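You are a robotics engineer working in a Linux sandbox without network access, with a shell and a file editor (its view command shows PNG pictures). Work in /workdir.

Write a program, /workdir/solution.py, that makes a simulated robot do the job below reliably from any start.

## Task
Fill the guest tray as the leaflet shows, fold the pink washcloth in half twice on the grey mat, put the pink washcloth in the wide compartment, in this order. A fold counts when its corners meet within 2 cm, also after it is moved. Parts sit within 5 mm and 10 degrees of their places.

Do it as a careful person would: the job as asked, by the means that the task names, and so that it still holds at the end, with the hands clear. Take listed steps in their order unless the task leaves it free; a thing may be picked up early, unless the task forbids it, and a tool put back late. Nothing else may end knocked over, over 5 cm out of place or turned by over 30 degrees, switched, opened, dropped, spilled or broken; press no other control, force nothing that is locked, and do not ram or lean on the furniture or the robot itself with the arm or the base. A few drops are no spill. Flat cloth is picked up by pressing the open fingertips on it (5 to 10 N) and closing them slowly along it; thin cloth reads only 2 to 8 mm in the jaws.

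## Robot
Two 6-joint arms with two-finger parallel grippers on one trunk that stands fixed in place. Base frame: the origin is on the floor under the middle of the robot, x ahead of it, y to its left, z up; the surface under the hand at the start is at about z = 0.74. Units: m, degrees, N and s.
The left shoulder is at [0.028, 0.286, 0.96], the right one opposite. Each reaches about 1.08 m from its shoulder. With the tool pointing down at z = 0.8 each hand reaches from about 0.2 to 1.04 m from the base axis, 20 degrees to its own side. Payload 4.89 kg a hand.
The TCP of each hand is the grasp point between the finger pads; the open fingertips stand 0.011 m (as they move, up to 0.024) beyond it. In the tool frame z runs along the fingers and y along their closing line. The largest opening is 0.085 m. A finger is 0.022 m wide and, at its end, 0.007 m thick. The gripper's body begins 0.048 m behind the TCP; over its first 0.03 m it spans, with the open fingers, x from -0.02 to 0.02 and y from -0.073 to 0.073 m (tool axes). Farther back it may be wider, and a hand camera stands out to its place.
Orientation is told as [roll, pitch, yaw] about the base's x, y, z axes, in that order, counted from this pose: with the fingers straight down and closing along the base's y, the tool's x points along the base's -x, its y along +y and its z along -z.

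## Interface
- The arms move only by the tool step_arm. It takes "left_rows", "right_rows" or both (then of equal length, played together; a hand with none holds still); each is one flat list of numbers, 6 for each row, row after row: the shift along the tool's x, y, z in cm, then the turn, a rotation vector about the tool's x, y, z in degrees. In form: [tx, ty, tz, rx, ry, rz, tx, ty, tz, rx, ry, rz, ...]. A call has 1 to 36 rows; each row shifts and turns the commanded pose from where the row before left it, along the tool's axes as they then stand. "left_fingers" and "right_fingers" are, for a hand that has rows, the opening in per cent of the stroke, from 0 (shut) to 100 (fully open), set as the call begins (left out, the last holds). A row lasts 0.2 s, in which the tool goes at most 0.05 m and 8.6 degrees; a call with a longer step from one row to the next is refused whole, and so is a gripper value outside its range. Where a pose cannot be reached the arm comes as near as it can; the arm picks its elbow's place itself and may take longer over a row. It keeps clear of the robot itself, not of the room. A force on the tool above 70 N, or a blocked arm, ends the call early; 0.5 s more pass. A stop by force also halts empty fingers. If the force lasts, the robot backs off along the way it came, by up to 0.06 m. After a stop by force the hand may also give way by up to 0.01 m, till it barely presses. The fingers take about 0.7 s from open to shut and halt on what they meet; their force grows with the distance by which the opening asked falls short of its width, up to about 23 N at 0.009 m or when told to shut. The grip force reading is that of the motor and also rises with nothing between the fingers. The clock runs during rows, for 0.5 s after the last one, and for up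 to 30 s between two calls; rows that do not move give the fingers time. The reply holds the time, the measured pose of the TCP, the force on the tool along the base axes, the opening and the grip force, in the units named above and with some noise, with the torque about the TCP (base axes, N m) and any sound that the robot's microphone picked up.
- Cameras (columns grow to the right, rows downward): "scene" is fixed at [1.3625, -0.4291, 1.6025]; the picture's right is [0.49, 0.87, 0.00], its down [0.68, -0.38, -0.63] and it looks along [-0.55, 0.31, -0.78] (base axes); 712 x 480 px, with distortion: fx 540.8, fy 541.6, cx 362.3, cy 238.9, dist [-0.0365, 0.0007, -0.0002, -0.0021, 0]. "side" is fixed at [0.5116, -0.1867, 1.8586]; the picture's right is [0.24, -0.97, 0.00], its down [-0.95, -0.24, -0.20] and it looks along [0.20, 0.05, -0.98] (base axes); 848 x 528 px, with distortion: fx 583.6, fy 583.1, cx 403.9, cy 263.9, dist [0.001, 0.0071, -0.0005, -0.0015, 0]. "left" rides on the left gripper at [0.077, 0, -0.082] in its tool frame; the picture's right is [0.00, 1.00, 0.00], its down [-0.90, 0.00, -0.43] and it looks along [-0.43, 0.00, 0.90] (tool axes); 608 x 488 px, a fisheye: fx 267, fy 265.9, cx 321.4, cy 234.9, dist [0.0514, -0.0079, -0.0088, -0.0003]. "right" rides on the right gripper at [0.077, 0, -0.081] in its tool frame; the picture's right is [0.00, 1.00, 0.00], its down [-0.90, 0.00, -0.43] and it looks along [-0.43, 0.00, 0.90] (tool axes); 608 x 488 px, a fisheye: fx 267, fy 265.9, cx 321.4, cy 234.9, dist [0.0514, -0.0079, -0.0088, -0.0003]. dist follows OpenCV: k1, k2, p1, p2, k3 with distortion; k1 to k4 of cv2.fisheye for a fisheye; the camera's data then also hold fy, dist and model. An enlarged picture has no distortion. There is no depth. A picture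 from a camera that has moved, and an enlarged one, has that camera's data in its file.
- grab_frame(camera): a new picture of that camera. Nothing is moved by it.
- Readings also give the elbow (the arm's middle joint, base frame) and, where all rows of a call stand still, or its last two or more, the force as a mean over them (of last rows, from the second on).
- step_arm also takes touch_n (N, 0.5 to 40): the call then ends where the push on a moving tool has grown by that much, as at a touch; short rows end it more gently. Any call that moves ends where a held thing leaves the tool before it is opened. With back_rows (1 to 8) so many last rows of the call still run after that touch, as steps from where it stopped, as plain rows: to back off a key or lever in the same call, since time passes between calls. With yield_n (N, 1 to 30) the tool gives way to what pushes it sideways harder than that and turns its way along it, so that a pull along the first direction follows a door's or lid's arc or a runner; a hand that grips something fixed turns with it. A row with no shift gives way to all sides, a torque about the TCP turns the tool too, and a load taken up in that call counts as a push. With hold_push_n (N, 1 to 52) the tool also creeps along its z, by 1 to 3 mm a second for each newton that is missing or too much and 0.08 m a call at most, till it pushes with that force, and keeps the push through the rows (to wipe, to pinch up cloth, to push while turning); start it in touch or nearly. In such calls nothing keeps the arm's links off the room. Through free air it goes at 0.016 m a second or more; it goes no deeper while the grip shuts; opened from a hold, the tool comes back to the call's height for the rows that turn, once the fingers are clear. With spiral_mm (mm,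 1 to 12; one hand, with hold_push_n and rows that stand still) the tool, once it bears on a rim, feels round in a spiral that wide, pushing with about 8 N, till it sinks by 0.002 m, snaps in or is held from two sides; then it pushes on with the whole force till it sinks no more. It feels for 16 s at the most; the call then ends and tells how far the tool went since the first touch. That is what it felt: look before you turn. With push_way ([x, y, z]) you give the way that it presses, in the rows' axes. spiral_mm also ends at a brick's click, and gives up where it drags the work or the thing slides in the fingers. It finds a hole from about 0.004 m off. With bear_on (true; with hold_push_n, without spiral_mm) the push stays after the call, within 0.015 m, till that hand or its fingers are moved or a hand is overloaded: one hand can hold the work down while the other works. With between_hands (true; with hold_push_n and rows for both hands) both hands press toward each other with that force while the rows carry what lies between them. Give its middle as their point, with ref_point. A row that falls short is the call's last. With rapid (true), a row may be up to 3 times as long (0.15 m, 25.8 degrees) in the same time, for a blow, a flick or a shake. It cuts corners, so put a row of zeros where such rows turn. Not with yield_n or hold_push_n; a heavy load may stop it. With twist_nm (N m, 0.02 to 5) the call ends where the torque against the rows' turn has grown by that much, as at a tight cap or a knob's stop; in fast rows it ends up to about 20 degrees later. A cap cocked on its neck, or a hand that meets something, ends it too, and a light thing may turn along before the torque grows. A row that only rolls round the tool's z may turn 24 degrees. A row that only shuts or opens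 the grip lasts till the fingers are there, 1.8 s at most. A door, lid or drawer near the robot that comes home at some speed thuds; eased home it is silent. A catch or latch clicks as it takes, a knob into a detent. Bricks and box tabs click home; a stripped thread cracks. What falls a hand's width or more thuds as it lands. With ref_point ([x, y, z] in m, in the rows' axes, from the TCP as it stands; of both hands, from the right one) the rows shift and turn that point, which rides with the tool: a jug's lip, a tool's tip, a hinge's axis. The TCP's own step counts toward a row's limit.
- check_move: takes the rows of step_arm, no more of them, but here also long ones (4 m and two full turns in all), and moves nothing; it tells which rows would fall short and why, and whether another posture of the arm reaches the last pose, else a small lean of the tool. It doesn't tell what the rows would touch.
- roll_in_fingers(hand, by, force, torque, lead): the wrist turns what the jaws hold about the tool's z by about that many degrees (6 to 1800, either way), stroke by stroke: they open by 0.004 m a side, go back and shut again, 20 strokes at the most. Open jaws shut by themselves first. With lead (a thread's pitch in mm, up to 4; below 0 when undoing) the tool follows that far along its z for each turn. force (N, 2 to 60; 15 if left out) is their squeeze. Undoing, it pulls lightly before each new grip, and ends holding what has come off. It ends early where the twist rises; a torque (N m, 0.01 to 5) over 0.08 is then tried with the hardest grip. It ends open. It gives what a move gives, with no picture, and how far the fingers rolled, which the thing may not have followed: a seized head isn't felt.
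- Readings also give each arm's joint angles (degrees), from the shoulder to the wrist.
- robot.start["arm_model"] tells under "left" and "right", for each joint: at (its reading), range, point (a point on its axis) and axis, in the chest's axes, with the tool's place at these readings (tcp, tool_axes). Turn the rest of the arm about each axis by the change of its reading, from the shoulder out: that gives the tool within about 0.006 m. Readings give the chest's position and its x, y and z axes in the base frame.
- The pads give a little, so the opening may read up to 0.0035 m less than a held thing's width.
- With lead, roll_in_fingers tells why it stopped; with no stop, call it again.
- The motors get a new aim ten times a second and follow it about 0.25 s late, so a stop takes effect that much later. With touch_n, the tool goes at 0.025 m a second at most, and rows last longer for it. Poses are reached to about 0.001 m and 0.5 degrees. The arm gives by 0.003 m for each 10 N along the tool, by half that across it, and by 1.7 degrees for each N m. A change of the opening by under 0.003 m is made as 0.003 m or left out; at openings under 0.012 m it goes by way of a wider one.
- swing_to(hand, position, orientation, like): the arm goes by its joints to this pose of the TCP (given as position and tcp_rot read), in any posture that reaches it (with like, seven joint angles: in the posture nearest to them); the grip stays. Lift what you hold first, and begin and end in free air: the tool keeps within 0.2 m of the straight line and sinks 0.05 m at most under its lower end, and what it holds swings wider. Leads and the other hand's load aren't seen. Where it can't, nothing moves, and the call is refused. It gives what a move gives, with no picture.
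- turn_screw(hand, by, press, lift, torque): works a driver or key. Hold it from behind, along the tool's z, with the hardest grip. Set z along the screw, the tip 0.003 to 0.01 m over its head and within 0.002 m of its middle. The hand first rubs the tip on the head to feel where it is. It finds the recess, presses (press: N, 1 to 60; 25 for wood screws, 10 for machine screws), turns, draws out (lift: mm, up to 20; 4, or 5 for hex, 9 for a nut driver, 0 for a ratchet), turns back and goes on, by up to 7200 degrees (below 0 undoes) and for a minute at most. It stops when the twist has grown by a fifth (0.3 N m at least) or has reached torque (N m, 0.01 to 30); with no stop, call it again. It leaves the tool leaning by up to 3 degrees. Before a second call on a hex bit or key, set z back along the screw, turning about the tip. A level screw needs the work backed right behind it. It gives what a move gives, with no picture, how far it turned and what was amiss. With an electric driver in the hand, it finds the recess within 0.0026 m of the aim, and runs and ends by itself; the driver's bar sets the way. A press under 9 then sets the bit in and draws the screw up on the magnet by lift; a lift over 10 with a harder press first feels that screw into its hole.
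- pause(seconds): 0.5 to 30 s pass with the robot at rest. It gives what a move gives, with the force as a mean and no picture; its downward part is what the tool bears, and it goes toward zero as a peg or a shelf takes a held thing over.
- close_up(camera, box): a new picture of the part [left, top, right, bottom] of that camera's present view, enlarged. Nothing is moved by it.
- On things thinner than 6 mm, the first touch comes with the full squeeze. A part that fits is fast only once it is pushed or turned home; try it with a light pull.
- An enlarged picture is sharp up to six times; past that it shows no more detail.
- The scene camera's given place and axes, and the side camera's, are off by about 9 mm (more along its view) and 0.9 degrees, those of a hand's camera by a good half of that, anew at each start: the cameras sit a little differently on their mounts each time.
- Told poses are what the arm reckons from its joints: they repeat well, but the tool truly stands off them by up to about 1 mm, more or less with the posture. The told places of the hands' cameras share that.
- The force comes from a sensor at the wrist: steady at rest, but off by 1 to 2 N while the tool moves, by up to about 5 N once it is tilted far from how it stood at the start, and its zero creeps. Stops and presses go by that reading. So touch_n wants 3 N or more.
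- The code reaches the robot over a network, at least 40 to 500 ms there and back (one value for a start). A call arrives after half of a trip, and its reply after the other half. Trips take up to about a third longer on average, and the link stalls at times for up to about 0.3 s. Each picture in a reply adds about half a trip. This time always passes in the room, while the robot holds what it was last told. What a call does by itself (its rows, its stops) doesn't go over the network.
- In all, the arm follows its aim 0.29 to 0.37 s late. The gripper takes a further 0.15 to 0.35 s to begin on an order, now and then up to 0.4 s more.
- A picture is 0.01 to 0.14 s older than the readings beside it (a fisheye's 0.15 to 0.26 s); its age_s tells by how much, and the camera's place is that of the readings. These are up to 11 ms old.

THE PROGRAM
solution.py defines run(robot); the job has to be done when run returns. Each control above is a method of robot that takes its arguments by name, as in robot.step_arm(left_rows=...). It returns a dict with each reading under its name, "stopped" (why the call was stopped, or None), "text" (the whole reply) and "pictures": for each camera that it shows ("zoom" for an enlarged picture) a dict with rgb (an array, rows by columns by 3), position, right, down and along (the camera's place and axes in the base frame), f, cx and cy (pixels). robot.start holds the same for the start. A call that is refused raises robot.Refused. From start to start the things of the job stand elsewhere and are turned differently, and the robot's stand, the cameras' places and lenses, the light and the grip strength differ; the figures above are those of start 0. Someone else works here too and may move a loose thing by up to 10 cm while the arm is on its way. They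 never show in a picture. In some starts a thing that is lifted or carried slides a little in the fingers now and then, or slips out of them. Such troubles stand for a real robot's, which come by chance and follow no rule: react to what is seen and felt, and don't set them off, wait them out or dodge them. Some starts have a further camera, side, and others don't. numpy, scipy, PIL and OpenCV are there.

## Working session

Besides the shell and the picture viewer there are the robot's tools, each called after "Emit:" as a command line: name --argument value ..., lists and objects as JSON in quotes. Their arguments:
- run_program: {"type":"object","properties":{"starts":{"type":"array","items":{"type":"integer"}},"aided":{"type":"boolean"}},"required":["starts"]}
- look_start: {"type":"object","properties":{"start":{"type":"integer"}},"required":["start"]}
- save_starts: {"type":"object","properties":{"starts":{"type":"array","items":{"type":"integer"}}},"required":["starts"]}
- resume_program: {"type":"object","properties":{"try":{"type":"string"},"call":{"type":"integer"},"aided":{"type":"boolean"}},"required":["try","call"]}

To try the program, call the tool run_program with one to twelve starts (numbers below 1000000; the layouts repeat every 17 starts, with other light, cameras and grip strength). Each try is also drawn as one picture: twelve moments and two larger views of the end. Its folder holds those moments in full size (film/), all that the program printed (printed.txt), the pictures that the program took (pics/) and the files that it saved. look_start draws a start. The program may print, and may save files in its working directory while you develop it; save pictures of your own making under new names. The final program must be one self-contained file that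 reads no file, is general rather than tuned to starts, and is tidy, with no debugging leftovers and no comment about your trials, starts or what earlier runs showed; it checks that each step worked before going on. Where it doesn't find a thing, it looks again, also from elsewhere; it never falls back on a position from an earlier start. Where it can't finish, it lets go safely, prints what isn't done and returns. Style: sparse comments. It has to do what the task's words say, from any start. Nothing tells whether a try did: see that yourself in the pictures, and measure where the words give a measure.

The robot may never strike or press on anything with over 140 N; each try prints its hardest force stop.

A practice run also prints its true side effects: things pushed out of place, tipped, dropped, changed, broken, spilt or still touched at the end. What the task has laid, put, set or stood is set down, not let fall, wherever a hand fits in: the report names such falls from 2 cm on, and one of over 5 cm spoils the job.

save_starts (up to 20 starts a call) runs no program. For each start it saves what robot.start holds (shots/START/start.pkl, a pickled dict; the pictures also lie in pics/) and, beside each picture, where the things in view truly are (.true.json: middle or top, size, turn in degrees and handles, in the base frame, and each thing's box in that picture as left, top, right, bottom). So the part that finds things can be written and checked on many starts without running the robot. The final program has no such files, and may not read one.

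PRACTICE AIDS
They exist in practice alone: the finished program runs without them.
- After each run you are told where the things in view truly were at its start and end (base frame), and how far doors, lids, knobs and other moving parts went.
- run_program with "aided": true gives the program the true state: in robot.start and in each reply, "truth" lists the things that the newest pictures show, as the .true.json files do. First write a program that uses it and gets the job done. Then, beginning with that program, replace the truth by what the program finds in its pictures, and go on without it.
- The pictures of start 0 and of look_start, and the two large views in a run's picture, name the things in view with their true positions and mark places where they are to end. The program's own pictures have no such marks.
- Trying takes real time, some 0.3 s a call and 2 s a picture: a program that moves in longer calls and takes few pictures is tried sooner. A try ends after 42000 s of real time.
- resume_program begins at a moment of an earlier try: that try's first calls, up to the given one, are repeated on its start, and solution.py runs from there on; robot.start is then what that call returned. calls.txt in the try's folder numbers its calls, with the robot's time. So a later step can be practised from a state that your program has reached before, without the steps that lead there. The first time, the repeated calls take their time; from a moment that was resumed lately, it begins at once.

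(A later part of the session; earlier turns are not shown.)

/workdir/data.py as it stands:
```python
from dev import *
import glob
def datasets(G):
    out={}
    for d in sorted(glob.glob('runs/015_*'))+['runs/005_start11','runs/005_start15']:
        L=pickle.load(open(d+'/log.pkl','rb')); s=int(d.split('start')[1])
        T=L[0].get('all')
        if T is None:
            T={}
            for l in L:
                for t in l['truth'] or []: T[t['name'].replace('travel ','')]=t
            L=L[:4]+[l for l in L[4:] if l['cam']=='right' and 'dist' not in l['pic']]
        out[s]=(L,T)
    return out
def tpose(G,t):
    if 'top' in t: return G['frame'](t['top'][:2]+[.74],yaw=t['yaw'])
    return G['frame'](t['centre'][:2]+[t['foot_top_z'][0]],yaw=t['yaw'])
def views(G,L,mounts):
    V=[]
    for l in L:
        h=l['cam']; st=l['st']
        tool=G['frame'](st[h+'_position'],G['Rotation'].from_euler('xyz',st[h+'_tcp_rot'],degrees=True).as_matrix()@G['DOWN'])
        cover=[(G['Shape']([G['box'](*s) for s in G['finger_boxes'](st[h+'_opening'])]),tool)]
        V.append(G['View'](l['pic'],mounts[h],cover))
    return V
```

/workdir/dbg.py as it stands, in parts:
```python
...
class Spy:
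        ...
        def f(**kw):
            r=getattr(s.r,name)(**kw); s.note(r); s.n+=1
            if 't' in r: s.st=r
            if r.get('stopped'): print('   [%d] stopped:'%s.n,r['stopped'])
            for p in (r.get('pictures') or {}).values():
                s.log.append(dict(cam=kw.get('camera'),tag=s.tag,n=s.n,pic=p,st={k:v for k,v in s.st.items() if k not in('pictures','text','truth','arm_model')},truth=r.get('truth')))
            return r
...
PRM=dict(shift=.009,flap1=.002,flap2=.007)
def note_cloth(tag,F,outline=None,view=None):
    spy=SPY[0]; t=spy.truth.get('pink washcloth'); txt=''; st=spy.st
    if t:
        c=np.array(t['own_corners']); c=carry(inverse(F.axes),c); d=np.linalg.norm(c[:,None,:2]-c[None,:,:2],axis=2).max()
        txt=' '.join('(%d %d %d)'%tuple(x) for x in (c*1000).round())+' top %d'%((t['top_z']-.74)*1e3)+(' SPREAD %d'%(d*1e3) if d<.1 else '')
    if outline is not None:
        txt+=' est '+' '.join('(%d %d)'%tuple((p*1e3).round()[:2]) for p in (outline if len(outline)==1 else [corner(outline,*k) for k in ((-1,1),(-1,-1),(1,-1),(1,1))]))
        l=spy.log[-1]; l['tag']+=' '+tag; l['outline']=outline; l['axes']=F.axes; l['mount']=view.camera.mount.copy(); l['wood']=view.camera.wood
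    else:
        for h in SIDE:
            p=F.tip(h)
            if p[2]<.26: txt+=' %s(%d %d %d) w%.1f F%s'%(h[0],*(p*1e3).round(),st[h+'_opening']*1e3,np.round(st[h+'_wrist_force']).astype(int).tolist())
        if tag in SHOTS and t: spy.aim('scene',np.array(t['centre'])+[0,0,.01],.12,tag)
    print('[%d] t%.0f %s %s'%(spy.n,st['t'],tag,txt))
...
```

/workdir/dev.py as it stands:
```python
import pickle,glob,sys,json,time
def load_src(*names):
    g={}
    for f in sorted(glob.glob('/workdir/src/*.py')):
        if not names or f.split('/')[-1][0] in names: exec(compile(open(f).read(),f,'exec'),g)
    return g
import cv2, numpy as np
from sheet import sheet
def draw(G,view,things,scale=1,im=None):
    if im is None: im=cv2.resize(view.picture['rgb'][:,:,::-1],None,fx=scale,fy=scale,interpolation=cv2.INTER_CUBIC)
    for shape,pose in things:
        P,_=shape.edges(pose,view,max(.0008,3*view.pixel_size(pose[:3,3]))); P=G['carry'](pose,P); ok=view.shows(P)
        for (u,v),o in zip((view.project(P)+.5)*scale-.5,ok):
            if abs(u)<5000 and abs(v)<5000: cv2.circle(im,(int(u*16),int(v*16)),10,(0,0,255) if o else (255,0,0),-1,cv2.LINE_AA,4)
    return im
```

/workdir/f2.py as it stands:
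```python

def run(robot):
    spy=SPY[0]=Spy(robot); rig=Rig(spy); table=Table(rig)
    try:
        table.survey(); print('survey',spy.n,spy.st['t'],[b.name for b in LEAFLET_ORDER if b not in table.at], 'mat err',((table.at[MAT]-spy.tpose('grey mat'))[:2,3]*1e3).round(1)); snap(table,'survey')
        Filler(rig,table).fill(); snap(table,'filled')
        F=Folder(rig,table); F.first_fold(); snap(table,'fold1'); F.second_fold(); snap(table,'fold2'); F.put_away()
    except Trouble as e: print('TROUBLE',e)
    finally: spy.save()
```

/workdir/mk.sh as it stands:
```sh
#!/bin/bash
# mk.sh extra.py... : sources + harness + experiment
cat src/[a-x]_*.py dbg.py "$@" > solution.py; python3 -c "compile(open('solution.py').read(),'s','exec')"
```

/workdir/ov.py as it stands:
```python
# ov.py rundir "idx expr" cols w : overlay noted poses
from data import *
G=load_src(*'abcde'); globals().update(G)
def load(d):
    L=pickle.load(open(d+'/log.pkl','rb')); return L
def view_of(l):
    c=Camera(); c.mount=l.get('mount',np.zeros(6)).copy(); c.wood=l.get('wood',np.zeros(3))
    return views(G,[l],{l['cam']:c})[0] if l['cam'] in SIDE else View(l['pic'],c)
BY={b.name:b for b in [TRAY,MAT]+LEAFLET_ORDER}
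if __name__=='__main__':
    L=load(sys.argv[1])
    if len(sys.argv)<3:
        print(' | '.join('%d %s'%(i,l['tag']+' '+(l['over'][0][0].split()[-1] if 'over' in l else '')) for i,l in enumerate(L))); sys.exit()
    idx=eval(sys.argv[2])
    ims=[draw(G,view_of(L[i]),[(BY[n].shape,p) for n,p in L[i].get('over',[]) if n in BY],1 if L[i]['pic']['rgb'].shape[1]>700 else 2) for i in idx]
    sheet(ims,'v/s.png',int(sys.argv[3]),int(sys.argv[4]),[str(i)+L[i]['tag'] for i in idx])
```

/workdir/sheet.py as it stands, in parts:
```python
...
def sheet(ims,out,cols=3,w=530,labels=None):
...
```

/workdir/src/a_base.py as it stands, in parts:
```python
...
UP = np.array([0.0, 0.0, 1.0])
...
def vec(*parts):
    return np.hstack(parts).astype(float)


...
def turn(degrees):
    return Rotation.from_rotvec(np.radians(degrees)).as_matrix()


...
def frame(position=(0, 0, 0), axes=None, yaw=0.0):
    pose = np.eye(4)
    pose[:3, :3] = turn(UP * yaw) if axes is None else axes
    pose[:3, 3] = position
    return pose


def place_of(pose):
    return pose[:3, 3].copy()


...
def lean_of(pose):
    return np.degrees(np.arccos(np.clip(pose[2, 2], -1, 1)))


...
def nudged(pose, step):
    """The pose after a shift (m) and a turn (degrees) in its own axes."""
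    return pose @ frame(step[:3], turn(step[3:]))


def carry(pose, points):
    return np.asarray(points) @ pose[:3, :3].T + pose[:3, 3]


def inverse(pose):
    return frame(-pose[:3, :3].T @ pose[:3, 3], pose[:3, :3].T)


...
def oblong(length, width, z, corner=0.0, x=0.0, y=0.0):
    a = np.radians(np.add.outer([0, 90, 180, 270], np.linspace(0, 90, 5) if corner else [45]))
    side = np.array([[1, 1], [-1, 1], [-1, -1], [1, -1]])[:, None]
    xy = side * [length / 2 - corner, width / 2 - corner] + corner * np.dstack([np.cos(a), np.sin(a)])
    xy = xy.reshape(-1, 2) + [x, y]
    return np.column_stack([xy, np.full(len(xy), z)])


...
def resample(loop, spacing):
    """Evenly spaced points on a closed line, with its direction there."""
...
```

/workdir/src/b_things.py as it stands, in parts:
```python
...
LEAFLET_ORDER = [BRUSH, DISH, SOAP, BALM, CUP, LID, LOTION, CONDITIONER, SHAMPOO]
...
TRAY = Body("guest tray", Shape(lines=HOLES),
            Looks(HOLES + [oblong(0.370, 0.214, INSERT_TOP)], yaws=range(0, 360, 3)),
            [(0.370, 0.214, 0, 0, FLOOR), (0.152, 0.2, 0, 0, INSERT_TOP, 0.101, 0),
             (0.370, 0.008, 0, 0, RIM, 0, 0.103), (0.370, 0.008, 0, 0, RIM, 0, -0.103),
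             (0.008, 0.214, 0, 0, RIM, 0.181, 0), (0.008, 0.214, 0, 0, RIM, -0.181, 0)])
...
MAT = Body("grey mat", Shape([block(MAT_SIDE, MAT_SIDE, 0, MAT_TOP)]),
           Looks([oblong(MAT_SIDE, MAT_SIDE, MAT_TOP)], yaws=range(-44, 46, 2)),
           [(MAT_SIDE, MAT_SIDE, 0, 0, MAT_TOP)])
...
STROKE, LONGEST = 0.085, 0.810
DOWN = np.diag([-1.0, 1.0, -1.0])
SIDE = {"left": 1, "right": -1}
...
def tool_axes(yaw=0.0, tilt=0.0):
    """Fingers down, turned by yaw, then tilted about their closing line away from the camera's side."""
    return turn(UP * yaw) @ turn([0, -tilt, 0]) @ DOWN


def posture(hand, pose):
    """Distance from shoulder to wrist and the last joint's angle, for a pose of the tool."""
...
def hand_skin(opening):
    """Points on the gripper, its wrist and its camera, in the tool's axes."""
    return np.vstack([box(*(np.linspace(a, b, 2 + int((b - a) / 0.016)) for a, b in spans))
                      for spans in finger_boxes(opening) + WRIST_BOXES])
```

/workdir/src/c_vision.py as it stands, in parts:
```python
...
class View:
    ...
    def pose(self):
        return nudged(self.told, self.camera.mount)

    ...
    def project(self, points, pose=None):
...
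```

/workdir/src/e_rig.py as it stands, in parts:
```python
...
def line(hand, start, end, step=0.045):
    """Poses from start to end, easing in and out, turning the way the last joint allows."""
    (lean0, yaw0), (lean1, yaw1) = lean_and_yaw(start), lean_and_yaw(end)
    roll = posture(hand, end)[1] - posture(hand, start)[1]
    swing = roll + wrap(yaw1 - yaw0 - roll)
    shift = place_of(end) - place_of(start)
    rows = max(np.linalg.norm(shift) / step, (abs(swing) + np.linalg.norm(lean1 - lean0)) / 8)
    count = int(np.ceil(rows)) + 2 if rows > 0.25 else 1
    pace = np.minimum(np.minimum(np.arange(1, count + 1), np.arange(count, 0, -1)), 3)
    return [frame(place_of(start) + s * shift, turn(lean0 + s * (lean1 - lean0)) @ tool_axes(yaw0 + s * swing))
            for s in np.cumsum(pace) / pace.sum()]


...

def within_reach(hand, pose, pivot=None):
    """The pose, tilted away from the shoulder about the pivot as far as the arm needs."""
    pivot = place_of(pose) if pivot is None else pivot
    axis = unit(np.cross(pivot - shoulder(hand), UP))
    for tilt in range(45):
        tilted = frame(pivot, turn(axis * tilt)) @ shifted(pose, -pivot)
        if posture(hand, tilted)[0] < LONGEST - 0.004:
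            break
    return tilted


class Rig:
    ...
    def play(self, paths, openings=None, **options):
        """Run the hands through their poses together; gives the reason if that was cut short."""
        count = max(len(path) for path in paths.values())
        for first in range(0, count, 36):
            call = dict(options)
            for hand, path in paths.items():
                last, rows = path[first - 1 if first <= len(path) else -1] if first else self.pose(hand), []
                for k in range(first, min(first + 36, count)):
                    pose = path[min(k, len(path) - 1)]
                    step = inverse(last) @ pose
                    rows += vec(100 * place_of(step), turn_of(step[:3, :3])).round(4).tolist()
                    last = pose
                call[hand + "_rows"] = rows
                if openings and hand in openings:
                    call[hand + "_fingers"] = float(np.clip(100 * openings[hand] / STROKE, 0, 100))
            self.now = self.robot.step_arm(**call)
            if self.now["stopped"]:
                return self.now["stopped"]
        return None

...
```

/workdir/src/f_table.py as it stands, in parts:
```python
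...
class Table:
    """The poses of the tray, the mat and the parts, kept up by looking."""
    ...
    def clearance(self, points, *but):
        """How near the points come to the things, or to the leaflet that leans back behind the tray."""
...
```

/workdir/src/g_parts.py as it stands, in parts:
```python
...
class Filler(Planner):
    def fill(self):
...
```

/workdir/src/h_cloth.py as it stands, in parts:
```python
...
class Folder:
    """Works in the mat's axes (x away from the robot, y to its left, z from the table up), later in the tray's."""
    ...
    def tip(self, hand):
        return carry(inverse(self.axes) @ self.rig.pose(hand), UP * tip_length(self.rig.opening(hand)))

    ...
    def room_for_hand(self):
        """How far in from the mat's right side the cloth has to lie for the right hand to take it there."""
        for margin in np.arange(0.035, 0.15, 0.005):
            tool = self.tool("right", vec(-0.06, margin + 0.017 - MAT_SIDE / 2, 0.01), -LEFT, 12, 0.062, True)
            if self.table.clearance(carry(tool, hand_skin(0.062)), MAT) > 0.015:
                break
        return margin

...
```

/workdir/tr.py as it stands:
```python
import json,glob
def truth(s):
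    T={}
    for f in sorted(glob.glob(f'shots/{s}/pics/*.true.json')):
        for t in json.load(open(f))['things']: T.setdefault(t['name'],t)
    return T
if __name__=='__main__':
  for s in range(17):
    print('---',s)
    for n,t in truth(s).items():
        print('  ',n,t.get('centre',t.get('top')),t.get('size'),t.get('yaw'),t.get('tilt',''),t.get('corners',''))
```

```bash
cd /workdir && cat > mock.py <<'E'
from data import *
from tr import truth
G=load_src(); globals().update(G)
G['PRM']=dict(shift=.009,flap1=.002,flap2=.007); G['note']=lambda *a:0
class Mock:
    def __init__(s):
        s.p={'left':frame((.66,.14,1.0),tool_axes()),'right':frame((.66,-.45,1.04),tool_axes())}; s.w={'left':.085,'right':.085}; s.t=0; s.n=0; s.start=s.read(); s.width=0; s.bad={}; s.phase=''; s.table=None
    def read(s):
        r={'stopped':None,'t':s.t,'text':''}
        for h,p in s.p.items():
            r[h+'_position']=p[:3,3].tolist(); r[h+'_tcp_rot']=Rotation.from_matrix(p[:3,:3]@DOWN).as_euler('xyz',degrees=True).tolist(); r[h+'_opening']=s.w[h]
        return r
    def flag(s,k,v): s.bad[s.phase+' '+k]=max(s.bad.get(s.phase+' '+k,-9),round(v,3))
    def step_arm(s,**k):
        s.n+=1; n=0; tr={}
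        for h in SIDE:
            if h+'_rows' not in k: continue
            rows=np.array(k[h+'_rows']).reshape(-1,6); n=len(rows); assert 1<=n<=36; tr[h]=[]
            if h+'_fingers' in k:
                w=k[h+'_fingers']/100*STROKE; s.w[h]=max(w,s.width) if w<s.w[h] else w
            for r in rows:
                assert np.linalg.norm(r[:3])<=5 and np.linalg.norm(r[3:])<=8.6,r
                s.p[h]=nudged(s.p[h],vec(r[:3]/100,r[3:])); tr[h].append(s.p[h]); sp,ro=posture(h,s.p[h])
                if sp>LONGEST+.002: s.flag(h+' span',sp)
                if abs(ro)>168: s.flag(h+' roll',abs(ro))
                if s.table and s.phase in('fold1','fold2','away'):
                    c=s.table.clearance(carry(s.p[h],hand_skin(round(s.w[h],3))),MAT)
                    if c<.012: s.flag(h+' near',-c)
        for a,b in zip(*[tr.get(h,[s.p[h]]*n) for h in SIDE]):
            d=min(np.linalg.norm(carry(a,-UP*z)-carry(b,-UP*y)) for z in(0,.1,.24) for y in (0,.1,.24))
            if d<.2: s.flag('hands',-d)
        s.t+=.2*n+.8; return s.read()
def one(seed,verbose=False):
    T={k.replace('travel ',''):v for k,v in truth(seed).items()}
    m=Mock(); rig=Rig(m); tb=m.table=Table(rig)
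    tb.at={b:tpose(G,T[b.name]) for b in [TRAY,MAT]+LEAFLET_ORDER}
    rig.look=lambda *a:None; tb.review=lambda *a:LEAFLET_ORDER; tb.refind_tray=lambda *a:True; tb.sees_seated=lambda *a:True
    G['fit']=lambda sh,p,*a,**k:(p,.9)
    F=Filler(rig,tb); ap=F.approach
    def approach(part):
        m.width=0; g=ap(part); m.width=g.hold.width; m.phase=part.name; return g
    F.approach=approach; F.fill(); t1=m.t
    C=Folder(rig,tb); c=carry(inverse(C.axes),T['pink washcloth']['own_corners'])*[1,1,0]; st={}
    def poly(c): return resample(np.array(c,float),.001)[0]
    def outline(view,middle,half,height):
        if m.phase=='fold1': return poly(c) if half>.1 else poly(oblong(.1,.26,0,0,-.058,.008))
        if m.phase=='fold2': return poly(oblong(.135,.268,0,0,-.075,.004)) if half>.1 else poly(oblong(.135,.1,0,0,-.075,max(-.12,C.room_for_hand()-.154)+.05))
        return poly(oblong(.135,.135,0,0,-.075,max(-.12,C.room_for_hand()-.154)+.067))
    C.outline=outline
    def nc(tag,F,*a):
        if verbose or tag in('shut',): st[m.phase+tag]=' '.join('%s%.0f'%(h[0],180-lean_of(rig.pose(h))) for h in SIDE if F.tip(h)[2]<.1)
    G['note_cloth']=nc
    mg=C.room_for_hand()
    for m.phase,m.width,f in (('fold1',.0046,C.first_fold),('fold2',.008,C.second_fold),('away',.013,C.put_away)): f()
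    print(seed,'t %.0f %.0f n %d margin %.3f'%(t1,m.t,m.n,mg),st,m.bad)
for s in (eval(sys.argv[1]) if len(sys.argv)>1 else range(17)): one(s)
E
python3 mock.py
```

```text
0 t 259 354 n 165 margin 0.035 {'fold1shut': 'l4 r4', 'fold2shut': 'l8', 'awayshut': 'r12'} {'away right near': np.float64(-0.007)}
1 t 238 332 n 153 margin 0.035 {'fold1shut': 'l4 r4', 'fold2shut': 'l8', 'awayshut': 'r12'} {'away right near': np.float64(-0.007)}
2 t 237 332 n 153 margin 0.035 {'fold1shut': 'l4 r4', 'fold2shut': 'l8', 'awayshut': 'r12'} {'away right near': np.float64(-0.007)}
3 t 264 358 n 165 margin 0.035 {'fold1shut': 'l4 r4', 'fold2shut': 'l8', 'awayshut': 'r12'} {'away right near': np.float64(-0.007)}
4 t 260 354 n 165 margin 0.035 {'fold1shut': 'l4 r4', 'fold2shut': 'l8', 'awayshut': 'r12'} {'away right near': np.float64(-0.007)}
5 t 238 333 n 153 margin 0.035 {'fold1shut': 'l4 r4', 'fold2shut': 'l8', 'awayshut': 'r12'} {'away right span': np.float64(0.818), 'away right near': np.float64(-0.007)}
6 t 241 336 n 153 margin 0.040 {'fold1shut': 'l4 r4', 'fold2shut': 'l8', 'awayshut': 'r12'} {'away right near': np.float64(-0.007)}
7 t 263 358 n 165 margin 0.035 {'fold1shut': 'l4 r4', 'fold2shut': 'l8', 'awayshut': 'r12'} {'away right near': np.float64(-0.007)}
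8 t 267 362 n 165 margin 0.035 {'fold1shut': 'l4 r4', 'fold2shut': 'l8', 'awayshut': 'r12'} {'away right near': np.float64(-0.007)}
9 t 238 333 n 153 margin 0.035 {'fold1shut': 'l4 r4', 'fold2shut': 'l8', 'awayshut': 'r12'} {'away right near': np.float64(-0.007)}
10 t 230 326 n 153 margin 0.035 {'fold1shut': 'l4 r4', 'fold2shut': 'l8', 'awayshut': 'r12'} {'away right near': np.float64(-0.007)}
11 t 263 358 n 165 margin 0.035 {'fold1shut': 'l4 r4', 'fold2shut': 'l8', 'awayshut': 'r12'} {'away right near': np.float64(-0.007)}
12 t 230 325 n 153 margin 0.035 {'fold1shut': 'l4 r4', 'fold2shut': 'l8', 'awayshut': 'r12'} {'away right span': np.float64(0.815), 'away right near': np.float64(-0.007)}
13 t 231 326 n 153 margin 0.035 {'fold1shut': 'l4 r4', 'fold2shut': 'l8', 'awayshut': 'r12'} {'away right near': np.float64(-0.007)}
14 t 264 359 n 165 margin 0.035 {'fold1shut': 'l4 r4', 'fold2shut': 'l8', 'awayshut': 'r12'} {'away right span': np.float64(0.818), 'away right near': np.float64(-0.007)}
15 t 272 369 n 166 margin 0.035 {'fold1shut': 'l4 r6', 'fold2shut': 'l8', 'awayshut': 'r19'} {'away right span': np.float64(0.816), 'away right near': np.float64(-0.007)}
16 t 236 332 n 153 margin 0.035 {'fold1shut': 'l4 r4', 'fold2shut': 'l8', 'awayshut': 'r12'} {'away right span': np.float64(0.818), 'away right near': np.float64(-0.007)}
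```

```bash
cd /workdir && python3 - <<'E'
p='src/e_rig.py'; s=open(p).read()
s=s.replace("np.linalg.norm(lean1 - lean0)) / 8)","np.linalg.norm(lean1 - lean0)) / 7.5)")
s=s.replace('''    return [frame(place_of(start) + s * shift, turn(lean0 + s * (lean1 - lean0)) @ tool_axes(yaw0 + s * swing))
            for s in np.cumsum(pace) / pace.sum()]''','''    poses = [frame(place_of(start) + s * shift, turn(lean0 + s * (lean1 - lean0)) @ tool_axes(yaw0 + s * swing))
             for s in np.cumsum(pace) / pace.sum()]
    return [within_reach(hand, pose, spare=0) for pose in poses[:-1]] + [end]''')
s=s.replace("def within_reach(hand, pose, pivot=None):","def within_reach(hand, pose, pivot=None, spare=0.004):")
s=s.replace("for tilt in range(45):","for tilt in np.arange(0, 45, 0.5):").replace("< LONGEST - 0.004:","< LONGEST - spare:")
open(p,'w').write(s)
E
python3 mock.py "[5,12,15]"; ./mk.sh f2.py
```

```text
5 t 238 334 n 153 margin 0.035 {'fold1shut': 'l4 r4', 'fold2shut': 'l8', 'awayshut': 'r12'} {'away right span': np.float64(0.818), 'away right near': np.float64(-0.007)}
12 t 230 325 n 153 margin 0.035 {'fold1shut': 'l4 r4', 'fold2shut': 'l8', 'awayshut': 'r12'} {'away right span': np.float64(0.815), 'away right near': np.float64(-0.007)}
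15 t 273 371 n 167 margin 0.035 {'fold1shut': 'l4 r6', 'fold2shut': 'l8', 'awayshut': 'r19'} {'away right span': np.float64(0.816), 'away right near': np.float64(-0.007)}
```

Emit:
run_program --starts '[35]' --aided true

```text
start 35: the program ran to its end; ended at 534 s after 292 calls; force stops 0; side effects: none; picture: runs/017_start35/film.png
truly, at the start (base frame, m): guest tray middle [0.908, -0.192, 0.754], turned -92.0 degrees; travel shampoo bottle middle [0.661, 0.272, 0.781], turned -86.0 degrees; travel conditioner bottle middle [0.644, 0.076, 0.781], turned 113.0 degrees; travel lotion bottle middle [0.686, 0.171, 0.781], turned -52.0 degrees; nail brush middle [0.707, -0.242, 0.754], turned -16.0 degrees; lip balm middle [0.663, 0.226, 0.768], turned -136.0 degrees; rinsing cup middle [0.658, -0.021, 0.778], turned 76.0 degrees; soap dish middle [0.722, -0.116, 0.751], turned -113.0 degrees; guest soap middle [0.727, -0.327, 0.751], turned 83.0 degrees; cup lid middle [0.776, -0.47, 0.753], turned -48.0 degrees; pink washcloth middle [0.891, 0.183, 0.746], its own corners [[0.756, 0.316, 0.746], [0.756, 0.057, 0.746], [1.019, 0.054, 0.746], [1.018, 0.314, 0.746]], 100% lying open; grey mat top [0.885, 0.195, 0.743], turned -90.0 degrees; wide compartment top [0.911, -0.116, 0.746], turned -92.0 degrees
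truly, at the end (base frame, m): guest tray middle [0.909, -0.191, 0.754], turned -92.0 degrees; travel shampoo bottle middle [0.976, -0.248, 0.787], turned 131.0 degrees; travel conditioner bottle middle [0.974, -0.294, 0.787], turned 36.0 degrees; travel lotion bottle middle [0.973, -0.342, 0.787], turned -84.0 degrees; nail brush middle [0.924, -0.271, 0.76], turned -92.0 degrees; lip balm middle [0.92, -0.343, 0.774], turned 162.0 degrees; rinsing cup middle [0.854, -0.252, 0.784], turned 60.0 degrees; soap dish middle [0.852, -0.328, 0.757], turned -92.0 degrees; guest soap middle [0.851, -0.328, 0.769], turned 88.0 degrees; cup lid middle [0.854, -0.253, 0.828], turned -36.0 degrees; pink washcloth middle [0.903, -0.119, 0.758], its own corners [[0.834, -0.172, 0.761], [0.825, -0.176, 0.755], [0.836, -0.18, 0.749], [0.846, -0.169, 0.769]], 29% lying open; grey mat top [0.885, 0.195, 0.743], turned -90.0 degrees; wide compartment top [0.912, -0.116, 0.746], turned -92.0 degrees; leaflet middle [1.146, -0.136, 0.873], turned -90.0 degrees
6) top 20 l(-110 101 5) w4.8 F[3, -1, 9] r(-111 -114 5) w4.5 F[5, 1, 7]
[251] t449 dragged (-196 136 120) (-197 -120 119) (-10 -128 6) (-10 132 6) top 130 l(-195 116 117) w4.5 F[0, -1, -1] r(-196 -100 115) w4.5 F[0, 0, -1]
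[252] t449 far (-196 136 120) (-197 -120 119) (-10 -128 6) (-10 132 6) top 130 est (-9 133)
[253] t449 far (-196 136 120) (-197 -120 119) (-10 -128 6) (-10 132 6) top 130 est (-10 -125)
[255] t454 open (-39 109 51) (-14 -137 18) (-9 -128 6) (-13 132 6) top 51 l(-46 103 26) w40.5 F[0, -1, 0] r(-46 -113 27) w40.5 F[-2, -1, 0]
[257] t456 away (-3 119 16) (-14 -137 18) (-9 -128 6) (-13 132 6) top 20 l(-32 103 102) w40.5 F[0, -1, 0] r(-32 -112 102) w40.5 F[-1, -1, -1]
STATE fold1 call 257
[259] t462 survey (-3 119 16) (-14 -137 18) (-9 -128 6) (-13 132 6) top 20 est (-133 123) (-134 -134) (-9 -136) (-2 122)
[261] t469 press (-3 119 15) (-14 -137 18) (-9 -128 6) (-13 132 6) top 20 l(-62 110 7) w45.6 F[-2, 2, 7]
[266] t476 shut (-9 109 36) (-14 -137 18) (-9 -128 6) (-36 120 6) top 37 l(-61 92 8) w7.5 F[-1, 3, 8]
[267] t478 dragged (-9 112 45) (-11 -128 18) (-7 -121 6) (-37 127 12) top 47 l(-63 100 18) w6.9 F[0, -1, -1]
[269] t481 right (-7 2 148) (-11 -128 18) (-7 -121 6) (-36 43 117) top 148 est (-11 -125)
[271] t485 open (-19 -112 56) (-11 -128 17) (-7 -121 6) (-29 -101 61) top 61 SPREAD 32 l(-72 -84 40) w44.7 F[0, 0, 0]
[273] t487 away (-19 -137 16) (-10 -128 15) (-7 -121 6) (-29 -130 28) top 34 SPREAD 23 l(-71 -103 122) w44.7 F[0, 0, -1]
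STATE fold2 call 273
[277] t496 survey (-19 -137 16) (-10 -128 15) (-7 -121 6) (-29 -130 28) top 34 SPREAD 23 est (-132 0) (-139 -128) (-19 -134) (4 -1)
[279] t503 press (-20 -137 16) (-10 -128 15) (-7 -121 6) (-31 -129 28) top 34 SPREAD 25 r(-69 -112 10) w62.7 F[-2, -4, 4]
[284] t511 shut (-33 -105 56) (-31 -122 13) (-21 -117 8) (-33 -88 59) top 59 SPREAD 34 r(-68 -84 13) w13.2 F[-1, -1, 8]
[285] t515 up (-42 -62 216) (-32 -88 175) (-24 -84 173) (-44 -46 216) top 215 SPREAD 43 r(-70 -52 164) w12.3 F[-1, -1, -1]
[287] t523 down (-53 -49 60) (-54 -53 28) (-51 -56 24) (-39 -53 75) top 74 SPREAD 15 r(-20 -13 35) w11.7 F[-2, -1, 0]
[288] t525 open (-63 -59 54) (-63 -55 28) (-65 -49 19) (-50 -56 63) top 65 SPREAD 16 r(-21 -13 35) w34.8 F[-2, -1, 0]
[290] t528 away (-75 -60 21) (-84 -64 15) (-73 -68 9) (-63 -56 29) top 37 SPREAD 22 r(-60 -13 122) w34.5 F[-1, -1, -1]
[292] t534 survey (-75 -60 21) (-84 -64 15) (-73 -68 9) (-63 -56 29) top 37 SPREAD 22 est (-74 66) (-83 -61) (58 -78) (61 57)
real 1271 s, calls 292
```

```bash
cd /workdir; ls runs/017_start35; cut -c1-200 runs/017_start35/printed.txt | grep -vE 'stopped in row 1[0-9] |gripped|review' | head -90
```

```text
calls.txt
film
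film.png
log.pkl
pics
printed.txt
solution.py
state_filled.py
state_fold1.py
state_fold2.py
state_survey.py
survey 18 34.0 [] mat err [ 0.8 -0. ]
STATE survey call 18
[24] t49 brush at 0.772 err  0.3  0.5 -0.1 yaw -0.0 lean 0.0/0 z 0.74 
[29] t58 brush held 0.654 err -0.2  0.9 -0.7 yaw 0.3 lean 0.4/0 z 0.846 
[31] t60 brush held 0.784 err  0.4  0.7 -0.1 yaw -0.1 lean 0.3/0 z 0.766 
[31] t60 tray tray 1.000 err  0.7  1.3 -0.5 yaw 0.0 lean 0.0/0 z 0.74 
[33] t64 brush down 0.000  
[36] t68 brush seated 0.758 err  0.2  1.7  2.2 yaw 0.1 lean 1.6/0 z 0.746 
[42] t77 dish at 0.793 err  0.6  1.1 -0.7 yaw 0.0 lean 0.0/0 z 0.74 
[47] t85 dish held 0.663 err  1.1  0.4 -1.3 yaw 0.2 lean 0.7/0 z 0.847 
[49] t88 dish held 0.616 err  1.4  0.8 -1.4 yaw 0.3 lean 0.3/0 z 0.767 
[49] t88 tray tray 0.981 err  0.6  1.3 -0.4 yaw 0.0 lean 0.0/0 z 0.74 
   [51] stopped: stopped in row 5 (right hand): the force on the tool changed by as much as was asked; the commanded pose now lies on the row's line, as far along as the tool got
[51] t90 dish down 0.013  
   [52] stopped: stopped in row 3 (right hand): it sank and bears again, or is held from two sides; the commanded pose is now the measured one
[52] t96 dish spiral -0.001  
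[55] t100 dish seated 0.655 err -0.2  0.6 -0.0 yaw 0.2 lean 0.6/0 z 0.746 
[61] t107 soap at 0.393 err 52.8 59.4  1.3 yaw 4.1 lean 0.0/0 z 0.74 
[73] t122 soap at 1.000 err  1.0  0.1 -0.6 yaw -0.4 lean 0.0/0 z 0.74 
[78] t130 soap held 0.974 err -0.1  0.2 -0.7 yaw -0.1 lean 0.6/0 z 0.847 
[80] t132 soap held 0.965 err  0.9  1.1 -1.3 yaw -0.1 lean 0.4/0 z 0.774 
[80] t132 tray tray 0.934 err  0.3  0.8 -0.5 yaw 0.0 lean 0.0/0 z 0.74 
[82] t136 soap down -0.000  
[85] t140 soap seated 0.979 err  0.3  1.1 -0.0 yaw 0.4 lean 0.1/0 z 0.758 
[91] t150 balm at 1.000 err -0.7  0.4  0.3 lean 0.0/0 z 0.74 
[96] t159 balm held 0.789 err  0.1  0.3  0.3 lean 0.3/0 z 0.845 
[98] t162 balm held 1.000 err  0.7  0.4 -0.7 lean 0.9/0 z 0.766 
[98] t162 tray tray 0.989 err -0.0  0.5 -0.4 yaw 0.1 lean 0.0/0 z 0.74 
[100] t166 balm down 0.000  
[103] t170 balm seated 0.766 err  0.4  0.5  0.0 lean 0.4/0 z 0.746 
[109] t180 cup at 0.715 err  0.7  1.3 -1.2 lean 0.0/0 z 0.74 
[114] t188 cup held 0.649 err -0.5  0.9 -0.8 lean 0.5/0 z 0.846 
[116] t191 cup held 0.721 err  0.9  1.0 -0.6 lean 0.1/0 z 0.766 
[116] t191 tray tray 0.982 err -0.2  0.9 -0.8 yaw 0.1 lean 0.0/0 z 0.74 
[118] t195 cup down -0.000  
[121] t199 cup seated 0.514 err -0.8  0.4  0.6 lean 0.5/0 z 0.746 
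[127] t208 lid at 0.901 err  1.0  0.7 -0.1 lean 0.0/0 z 0.74 
[132] t215 lid held 0.957 err -0.2  0.4  0.2 lean 0.5/0 z 0.847 
[134] t218 lid held 0.836 err  0.4  1.1 -0.2 lean 0.1/0 z 0.827 
[134] t218 tray tray 0.951 err  0.1  0.5 -0.7 yaw 0.1 lean 0.0/0 z 0.74 
[136] t221 lid down -0.001  
[139] t225 lid seated 0.760 err  0.2  1.1 -0.7 lean 1.1/0 z 0.814 
[145] t235 lotio at 0.887 err  0.1  0.2 -0.1 lean 0.0/0 z 0.74 
[150] t245 lotio held 0.788 err -1.6  0.6  1.1 lean 1.7/0 z 0.865 
[152] t247 lotio held 0.854 err -0.6  1.2  1.4 lean 0.3/1 z 0.764 
[152] t247 tray tray 0.947 err -0.0  0.7 -0.5 yaw 0.1 lean 0.0/0 z 0.74 
[154] t252 lotio down 0.002  
[157] t256 lotio seated 0.392 err  0.7 -0.6 -2.8 lean 0.3/0 z 0.746 
[163] t267 condi at 0.869 err  0.1  1.3 -0.1 lean 0.0/0 z 0.74 
[168] t276 condi held 0.783 err  0.7 -0.0 -1.9 lean 2.2/2 z 0.865 
[170] t279 condi held 0.901 err  0.3  0.4 -0.1 lean 0.7/0 z 0.767 
[170] t279 tray tray 0.995 err -0.1  0.7 -0.7 yaw 0.1 lean 0.0/0 z 0.74 
[172] t283 condi down 0.000  
[175] t287 condi seated 0.861 err  0.1  1.2  0.0 lean 0.1/0 z 0.746 
[181] t299 shamp at 0.903 err -0.7  0.8 -0.3 lean 0.0/0 z 0.74 
[186] t309 shamp held 0.777 err  0.4  1.1 -0.7 lean 4.5/4 z 0.864 
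[188] t312 shamp held 0.767 err  0.5  0.5 -0.4 lean 0.3/0 z 0.866 
   [190] stopped: stopped in row 9 (right hand): the force on the tool changed by as much as was asked; the commanded pose now lies on the row's line, as far along as the tool got
[198] t331 shamp at 0.918 err  0.1  1.1 -0.1 lean 0.0/0 z 0.74 
[203] t340 shamp held 0.766 err  0.1  0.4  0.2 lean 5.2/5 z 0.864 
[205] t343 shamp held 0.788 err  0.0  0.6 -0.1 lean 0.2/1 z 0.865 
   [207] stopped: stopped in row 9 (right hand): the force on the tool changed by as much as was asked; the commanded pose now lies on the row's line, as far along as the tool got
[215] t362 shamp at 0.925 err  0.1  0.8 -0.2 lean 0.0/0 z 0.74 
[220] t370 shamp held 0.781 err  0.2  0.6  0.0 lean 5.0/5 z 0.864 
[222] t373 shamp held 0.762 err  0.5  0.8 -0.6 lean 0.2/1 z 0.866 
   [224] stopped: stopped in row 9 (right hand): the force on the tool changed by as much as was asked; the commanded pose now lies on the row's line, as far along as the tool got
[232] t392 shamp at 0.918 err  0.4  0.4 -0.3 lean 0.0/0 z 0.74 
[237] t400 shamp held 0.781 err  0.5  1.3 -1.5 lean 4.8/5 z 0.864 
[239] t403 shamp held 0.865 err -0.2  1.2  0.0 lean 0.8/0 z 0.767 
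[239] t403 tray tray 0.887 err -0.3 -0.9 -0.2 yaw 0.1 lean 0.0/0 z 0.74 
   [241] stopped: stopped in row 6 (right hand): the force on the tool changed by as much as was asked; the commanded pose now lies on the row's line, as far along as the tool got
[241] t406 shamp down 0.012  
[242] t424 shamp spiral -0.000  
[245] t429 shamp seated 0.887 err -0.1  0.6 -0.1 lean 0.1/0 z 0.746 
STATE filled call 245
[247] t433 survey (-129 121 6) (-130 -138 6) (133 -141 6) (133 119 6) top 9 est (-127 121) (-125 -136) (134 -126) (133 119)
[249] t443 press (-129 121 6) (-129 -138 6) (133 -141 6) (133 119 6) top 9 l(-112 101 5) w40.5 F[-2, 0, 6] r(-115 -115 4) w40.8 F[-2, -2, 7]
[250] t445 shut (-112 120 8) (-112 -136 9) (123 -141 6) (120 119 6) top 20 l(-110 101 5) w4.8 F[3, -1, 9] r(-111 -114 5) w4.5 F[5, 1, 7]
[251] t449 dragged (-196 136 120) (-197 -120 119) (-10 -128 6) (-10 132 6) top 130 l(-195 116 117) w4.5 F[0, -1, -1] r(-196 -100 115) w4.5 F[0, 0, -1]
[252] t449 far (-196 136 120) (-197 -120 119) (-10 -128 6) (-10 132 6) top 130 est (-9 133)
[253] t449 far (-196 136 120) (-197 -120 119) (-10 -128 6) (-10 132 6) top 130 est (-10 -125)
[255] t454 open (-39 109 51) (-14 -137 18) (-9 -128 6) (-13 132 6) top 51 l(-46 103 26) w40.5 F[0, -1, 0] r(-46 -113 27) w40.5 F[-2, -1, 0]
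[257] t456 away (-3 119 16) (-14 -137 18) (-9 -128 6) (-13 132 6) top 20 l(-32 103 102) w40.5 F[0, -1, 0] r(-32 -112 102) w40.5 F[-1, -1, -1]
STATE fold1 call 257
[259] t462 survey (-3 119 16) (-14 -137 18) (-9 -128 6) (-13 132 6) top 20 est (-133 123) (-134 -134) (-9 -136) (-2 122)
[261] t469 press (-3 119 15) (-14 -137 18) (-9 -128 6) (-13 132 6) top 20 l(-62 110 7) w45.6 F[-2, 2, 7]
[266] t476 shut (-9 109 36) (-14 -137 18) (-9 -128 6) (-36 120 6) top 37 l(-61 92 8) w7.5 F[-1, 3, 8]
[267] t478 dragged (-9 112 45) (-11 -128 18) (-7 -121 6) (-37 127 12) top 47 l(-63 100 18) w6.9 F[0, -1, -1]
[269] t481 right (-7 2 148) (-11 -128 18) (-7 -121 6) (-36 43 117) top 148 est (-11 -125)
[271] t485 open (-19 -112 56) (-11 -128 17) (-7 -121 6) (-29 -101 61) top 61 SPREAD 32 l(-72 -84 40) w44.7 F[0, 0, 0]
```

View /workdir/runs/017_start35/film.png

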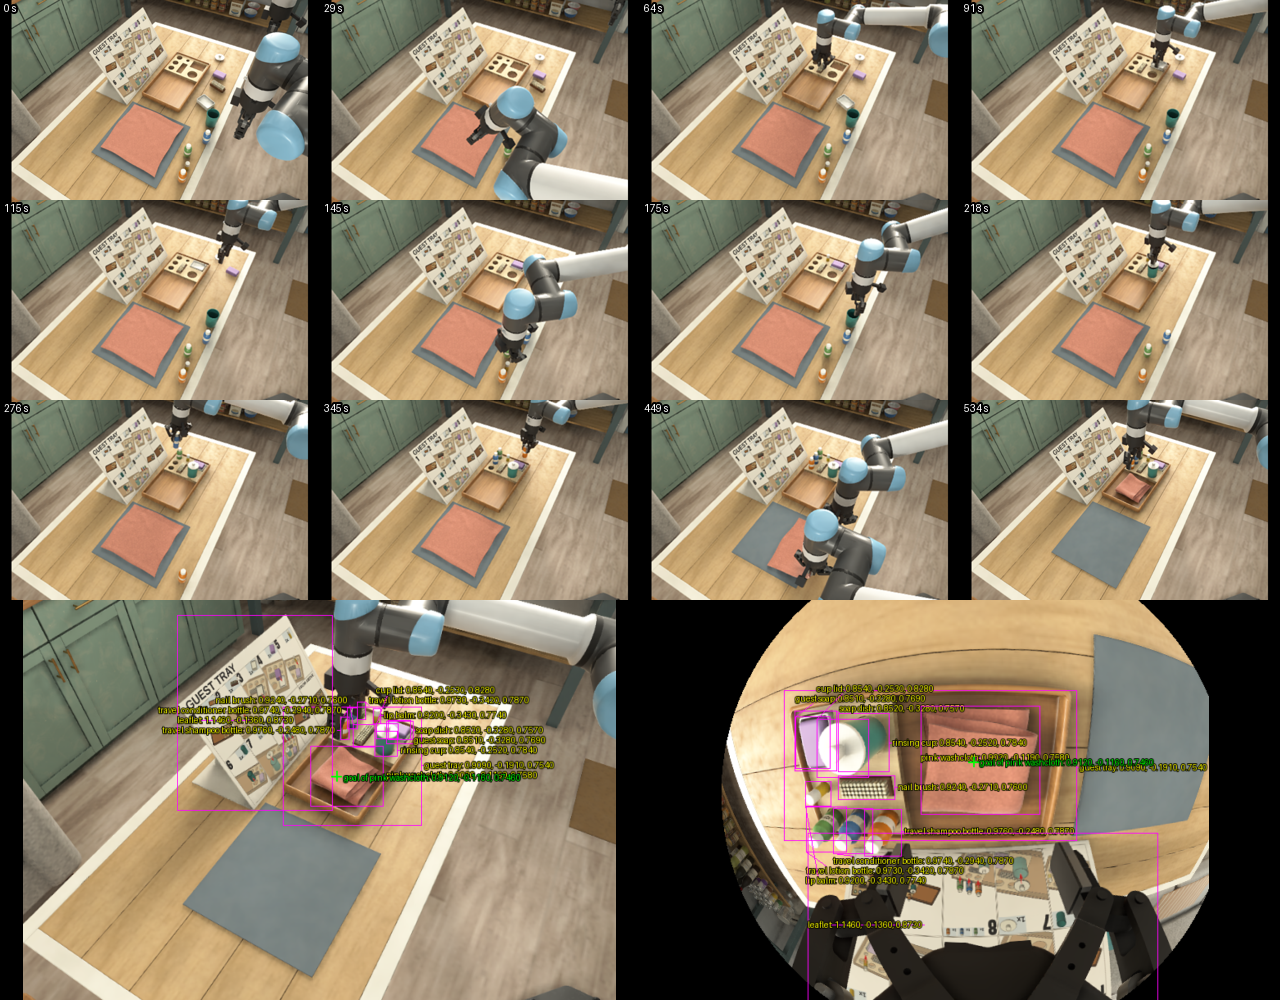

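```bash
cd /workdir && python3 - <<'E'
from ov import *
L=load('runs/017_start35')
i0=[i for i,l in enumerate(L) if 'outline' in l][0]
ims=[];lab=[]
for i in range(i0,len(L)):
    l=L[i]; im=l['pic']['rgb'][:,:,::-1].copy()
    if 'outline' in l:
        v=view_of(l); h={'surv':.008}.get('x',.008)
        for u,w in v.project(carry(l['axes'],l['outline'][::6]+UP*.01)): cv2.circle(im,(int(u),int(w)),1,(255,0,0),-1)
    ims.append(im); lab.append('%d %s'%(i,l['cam']))
sheet(ims,'v/s.png',4,500,lab)
E
```

```text
(no output)
```

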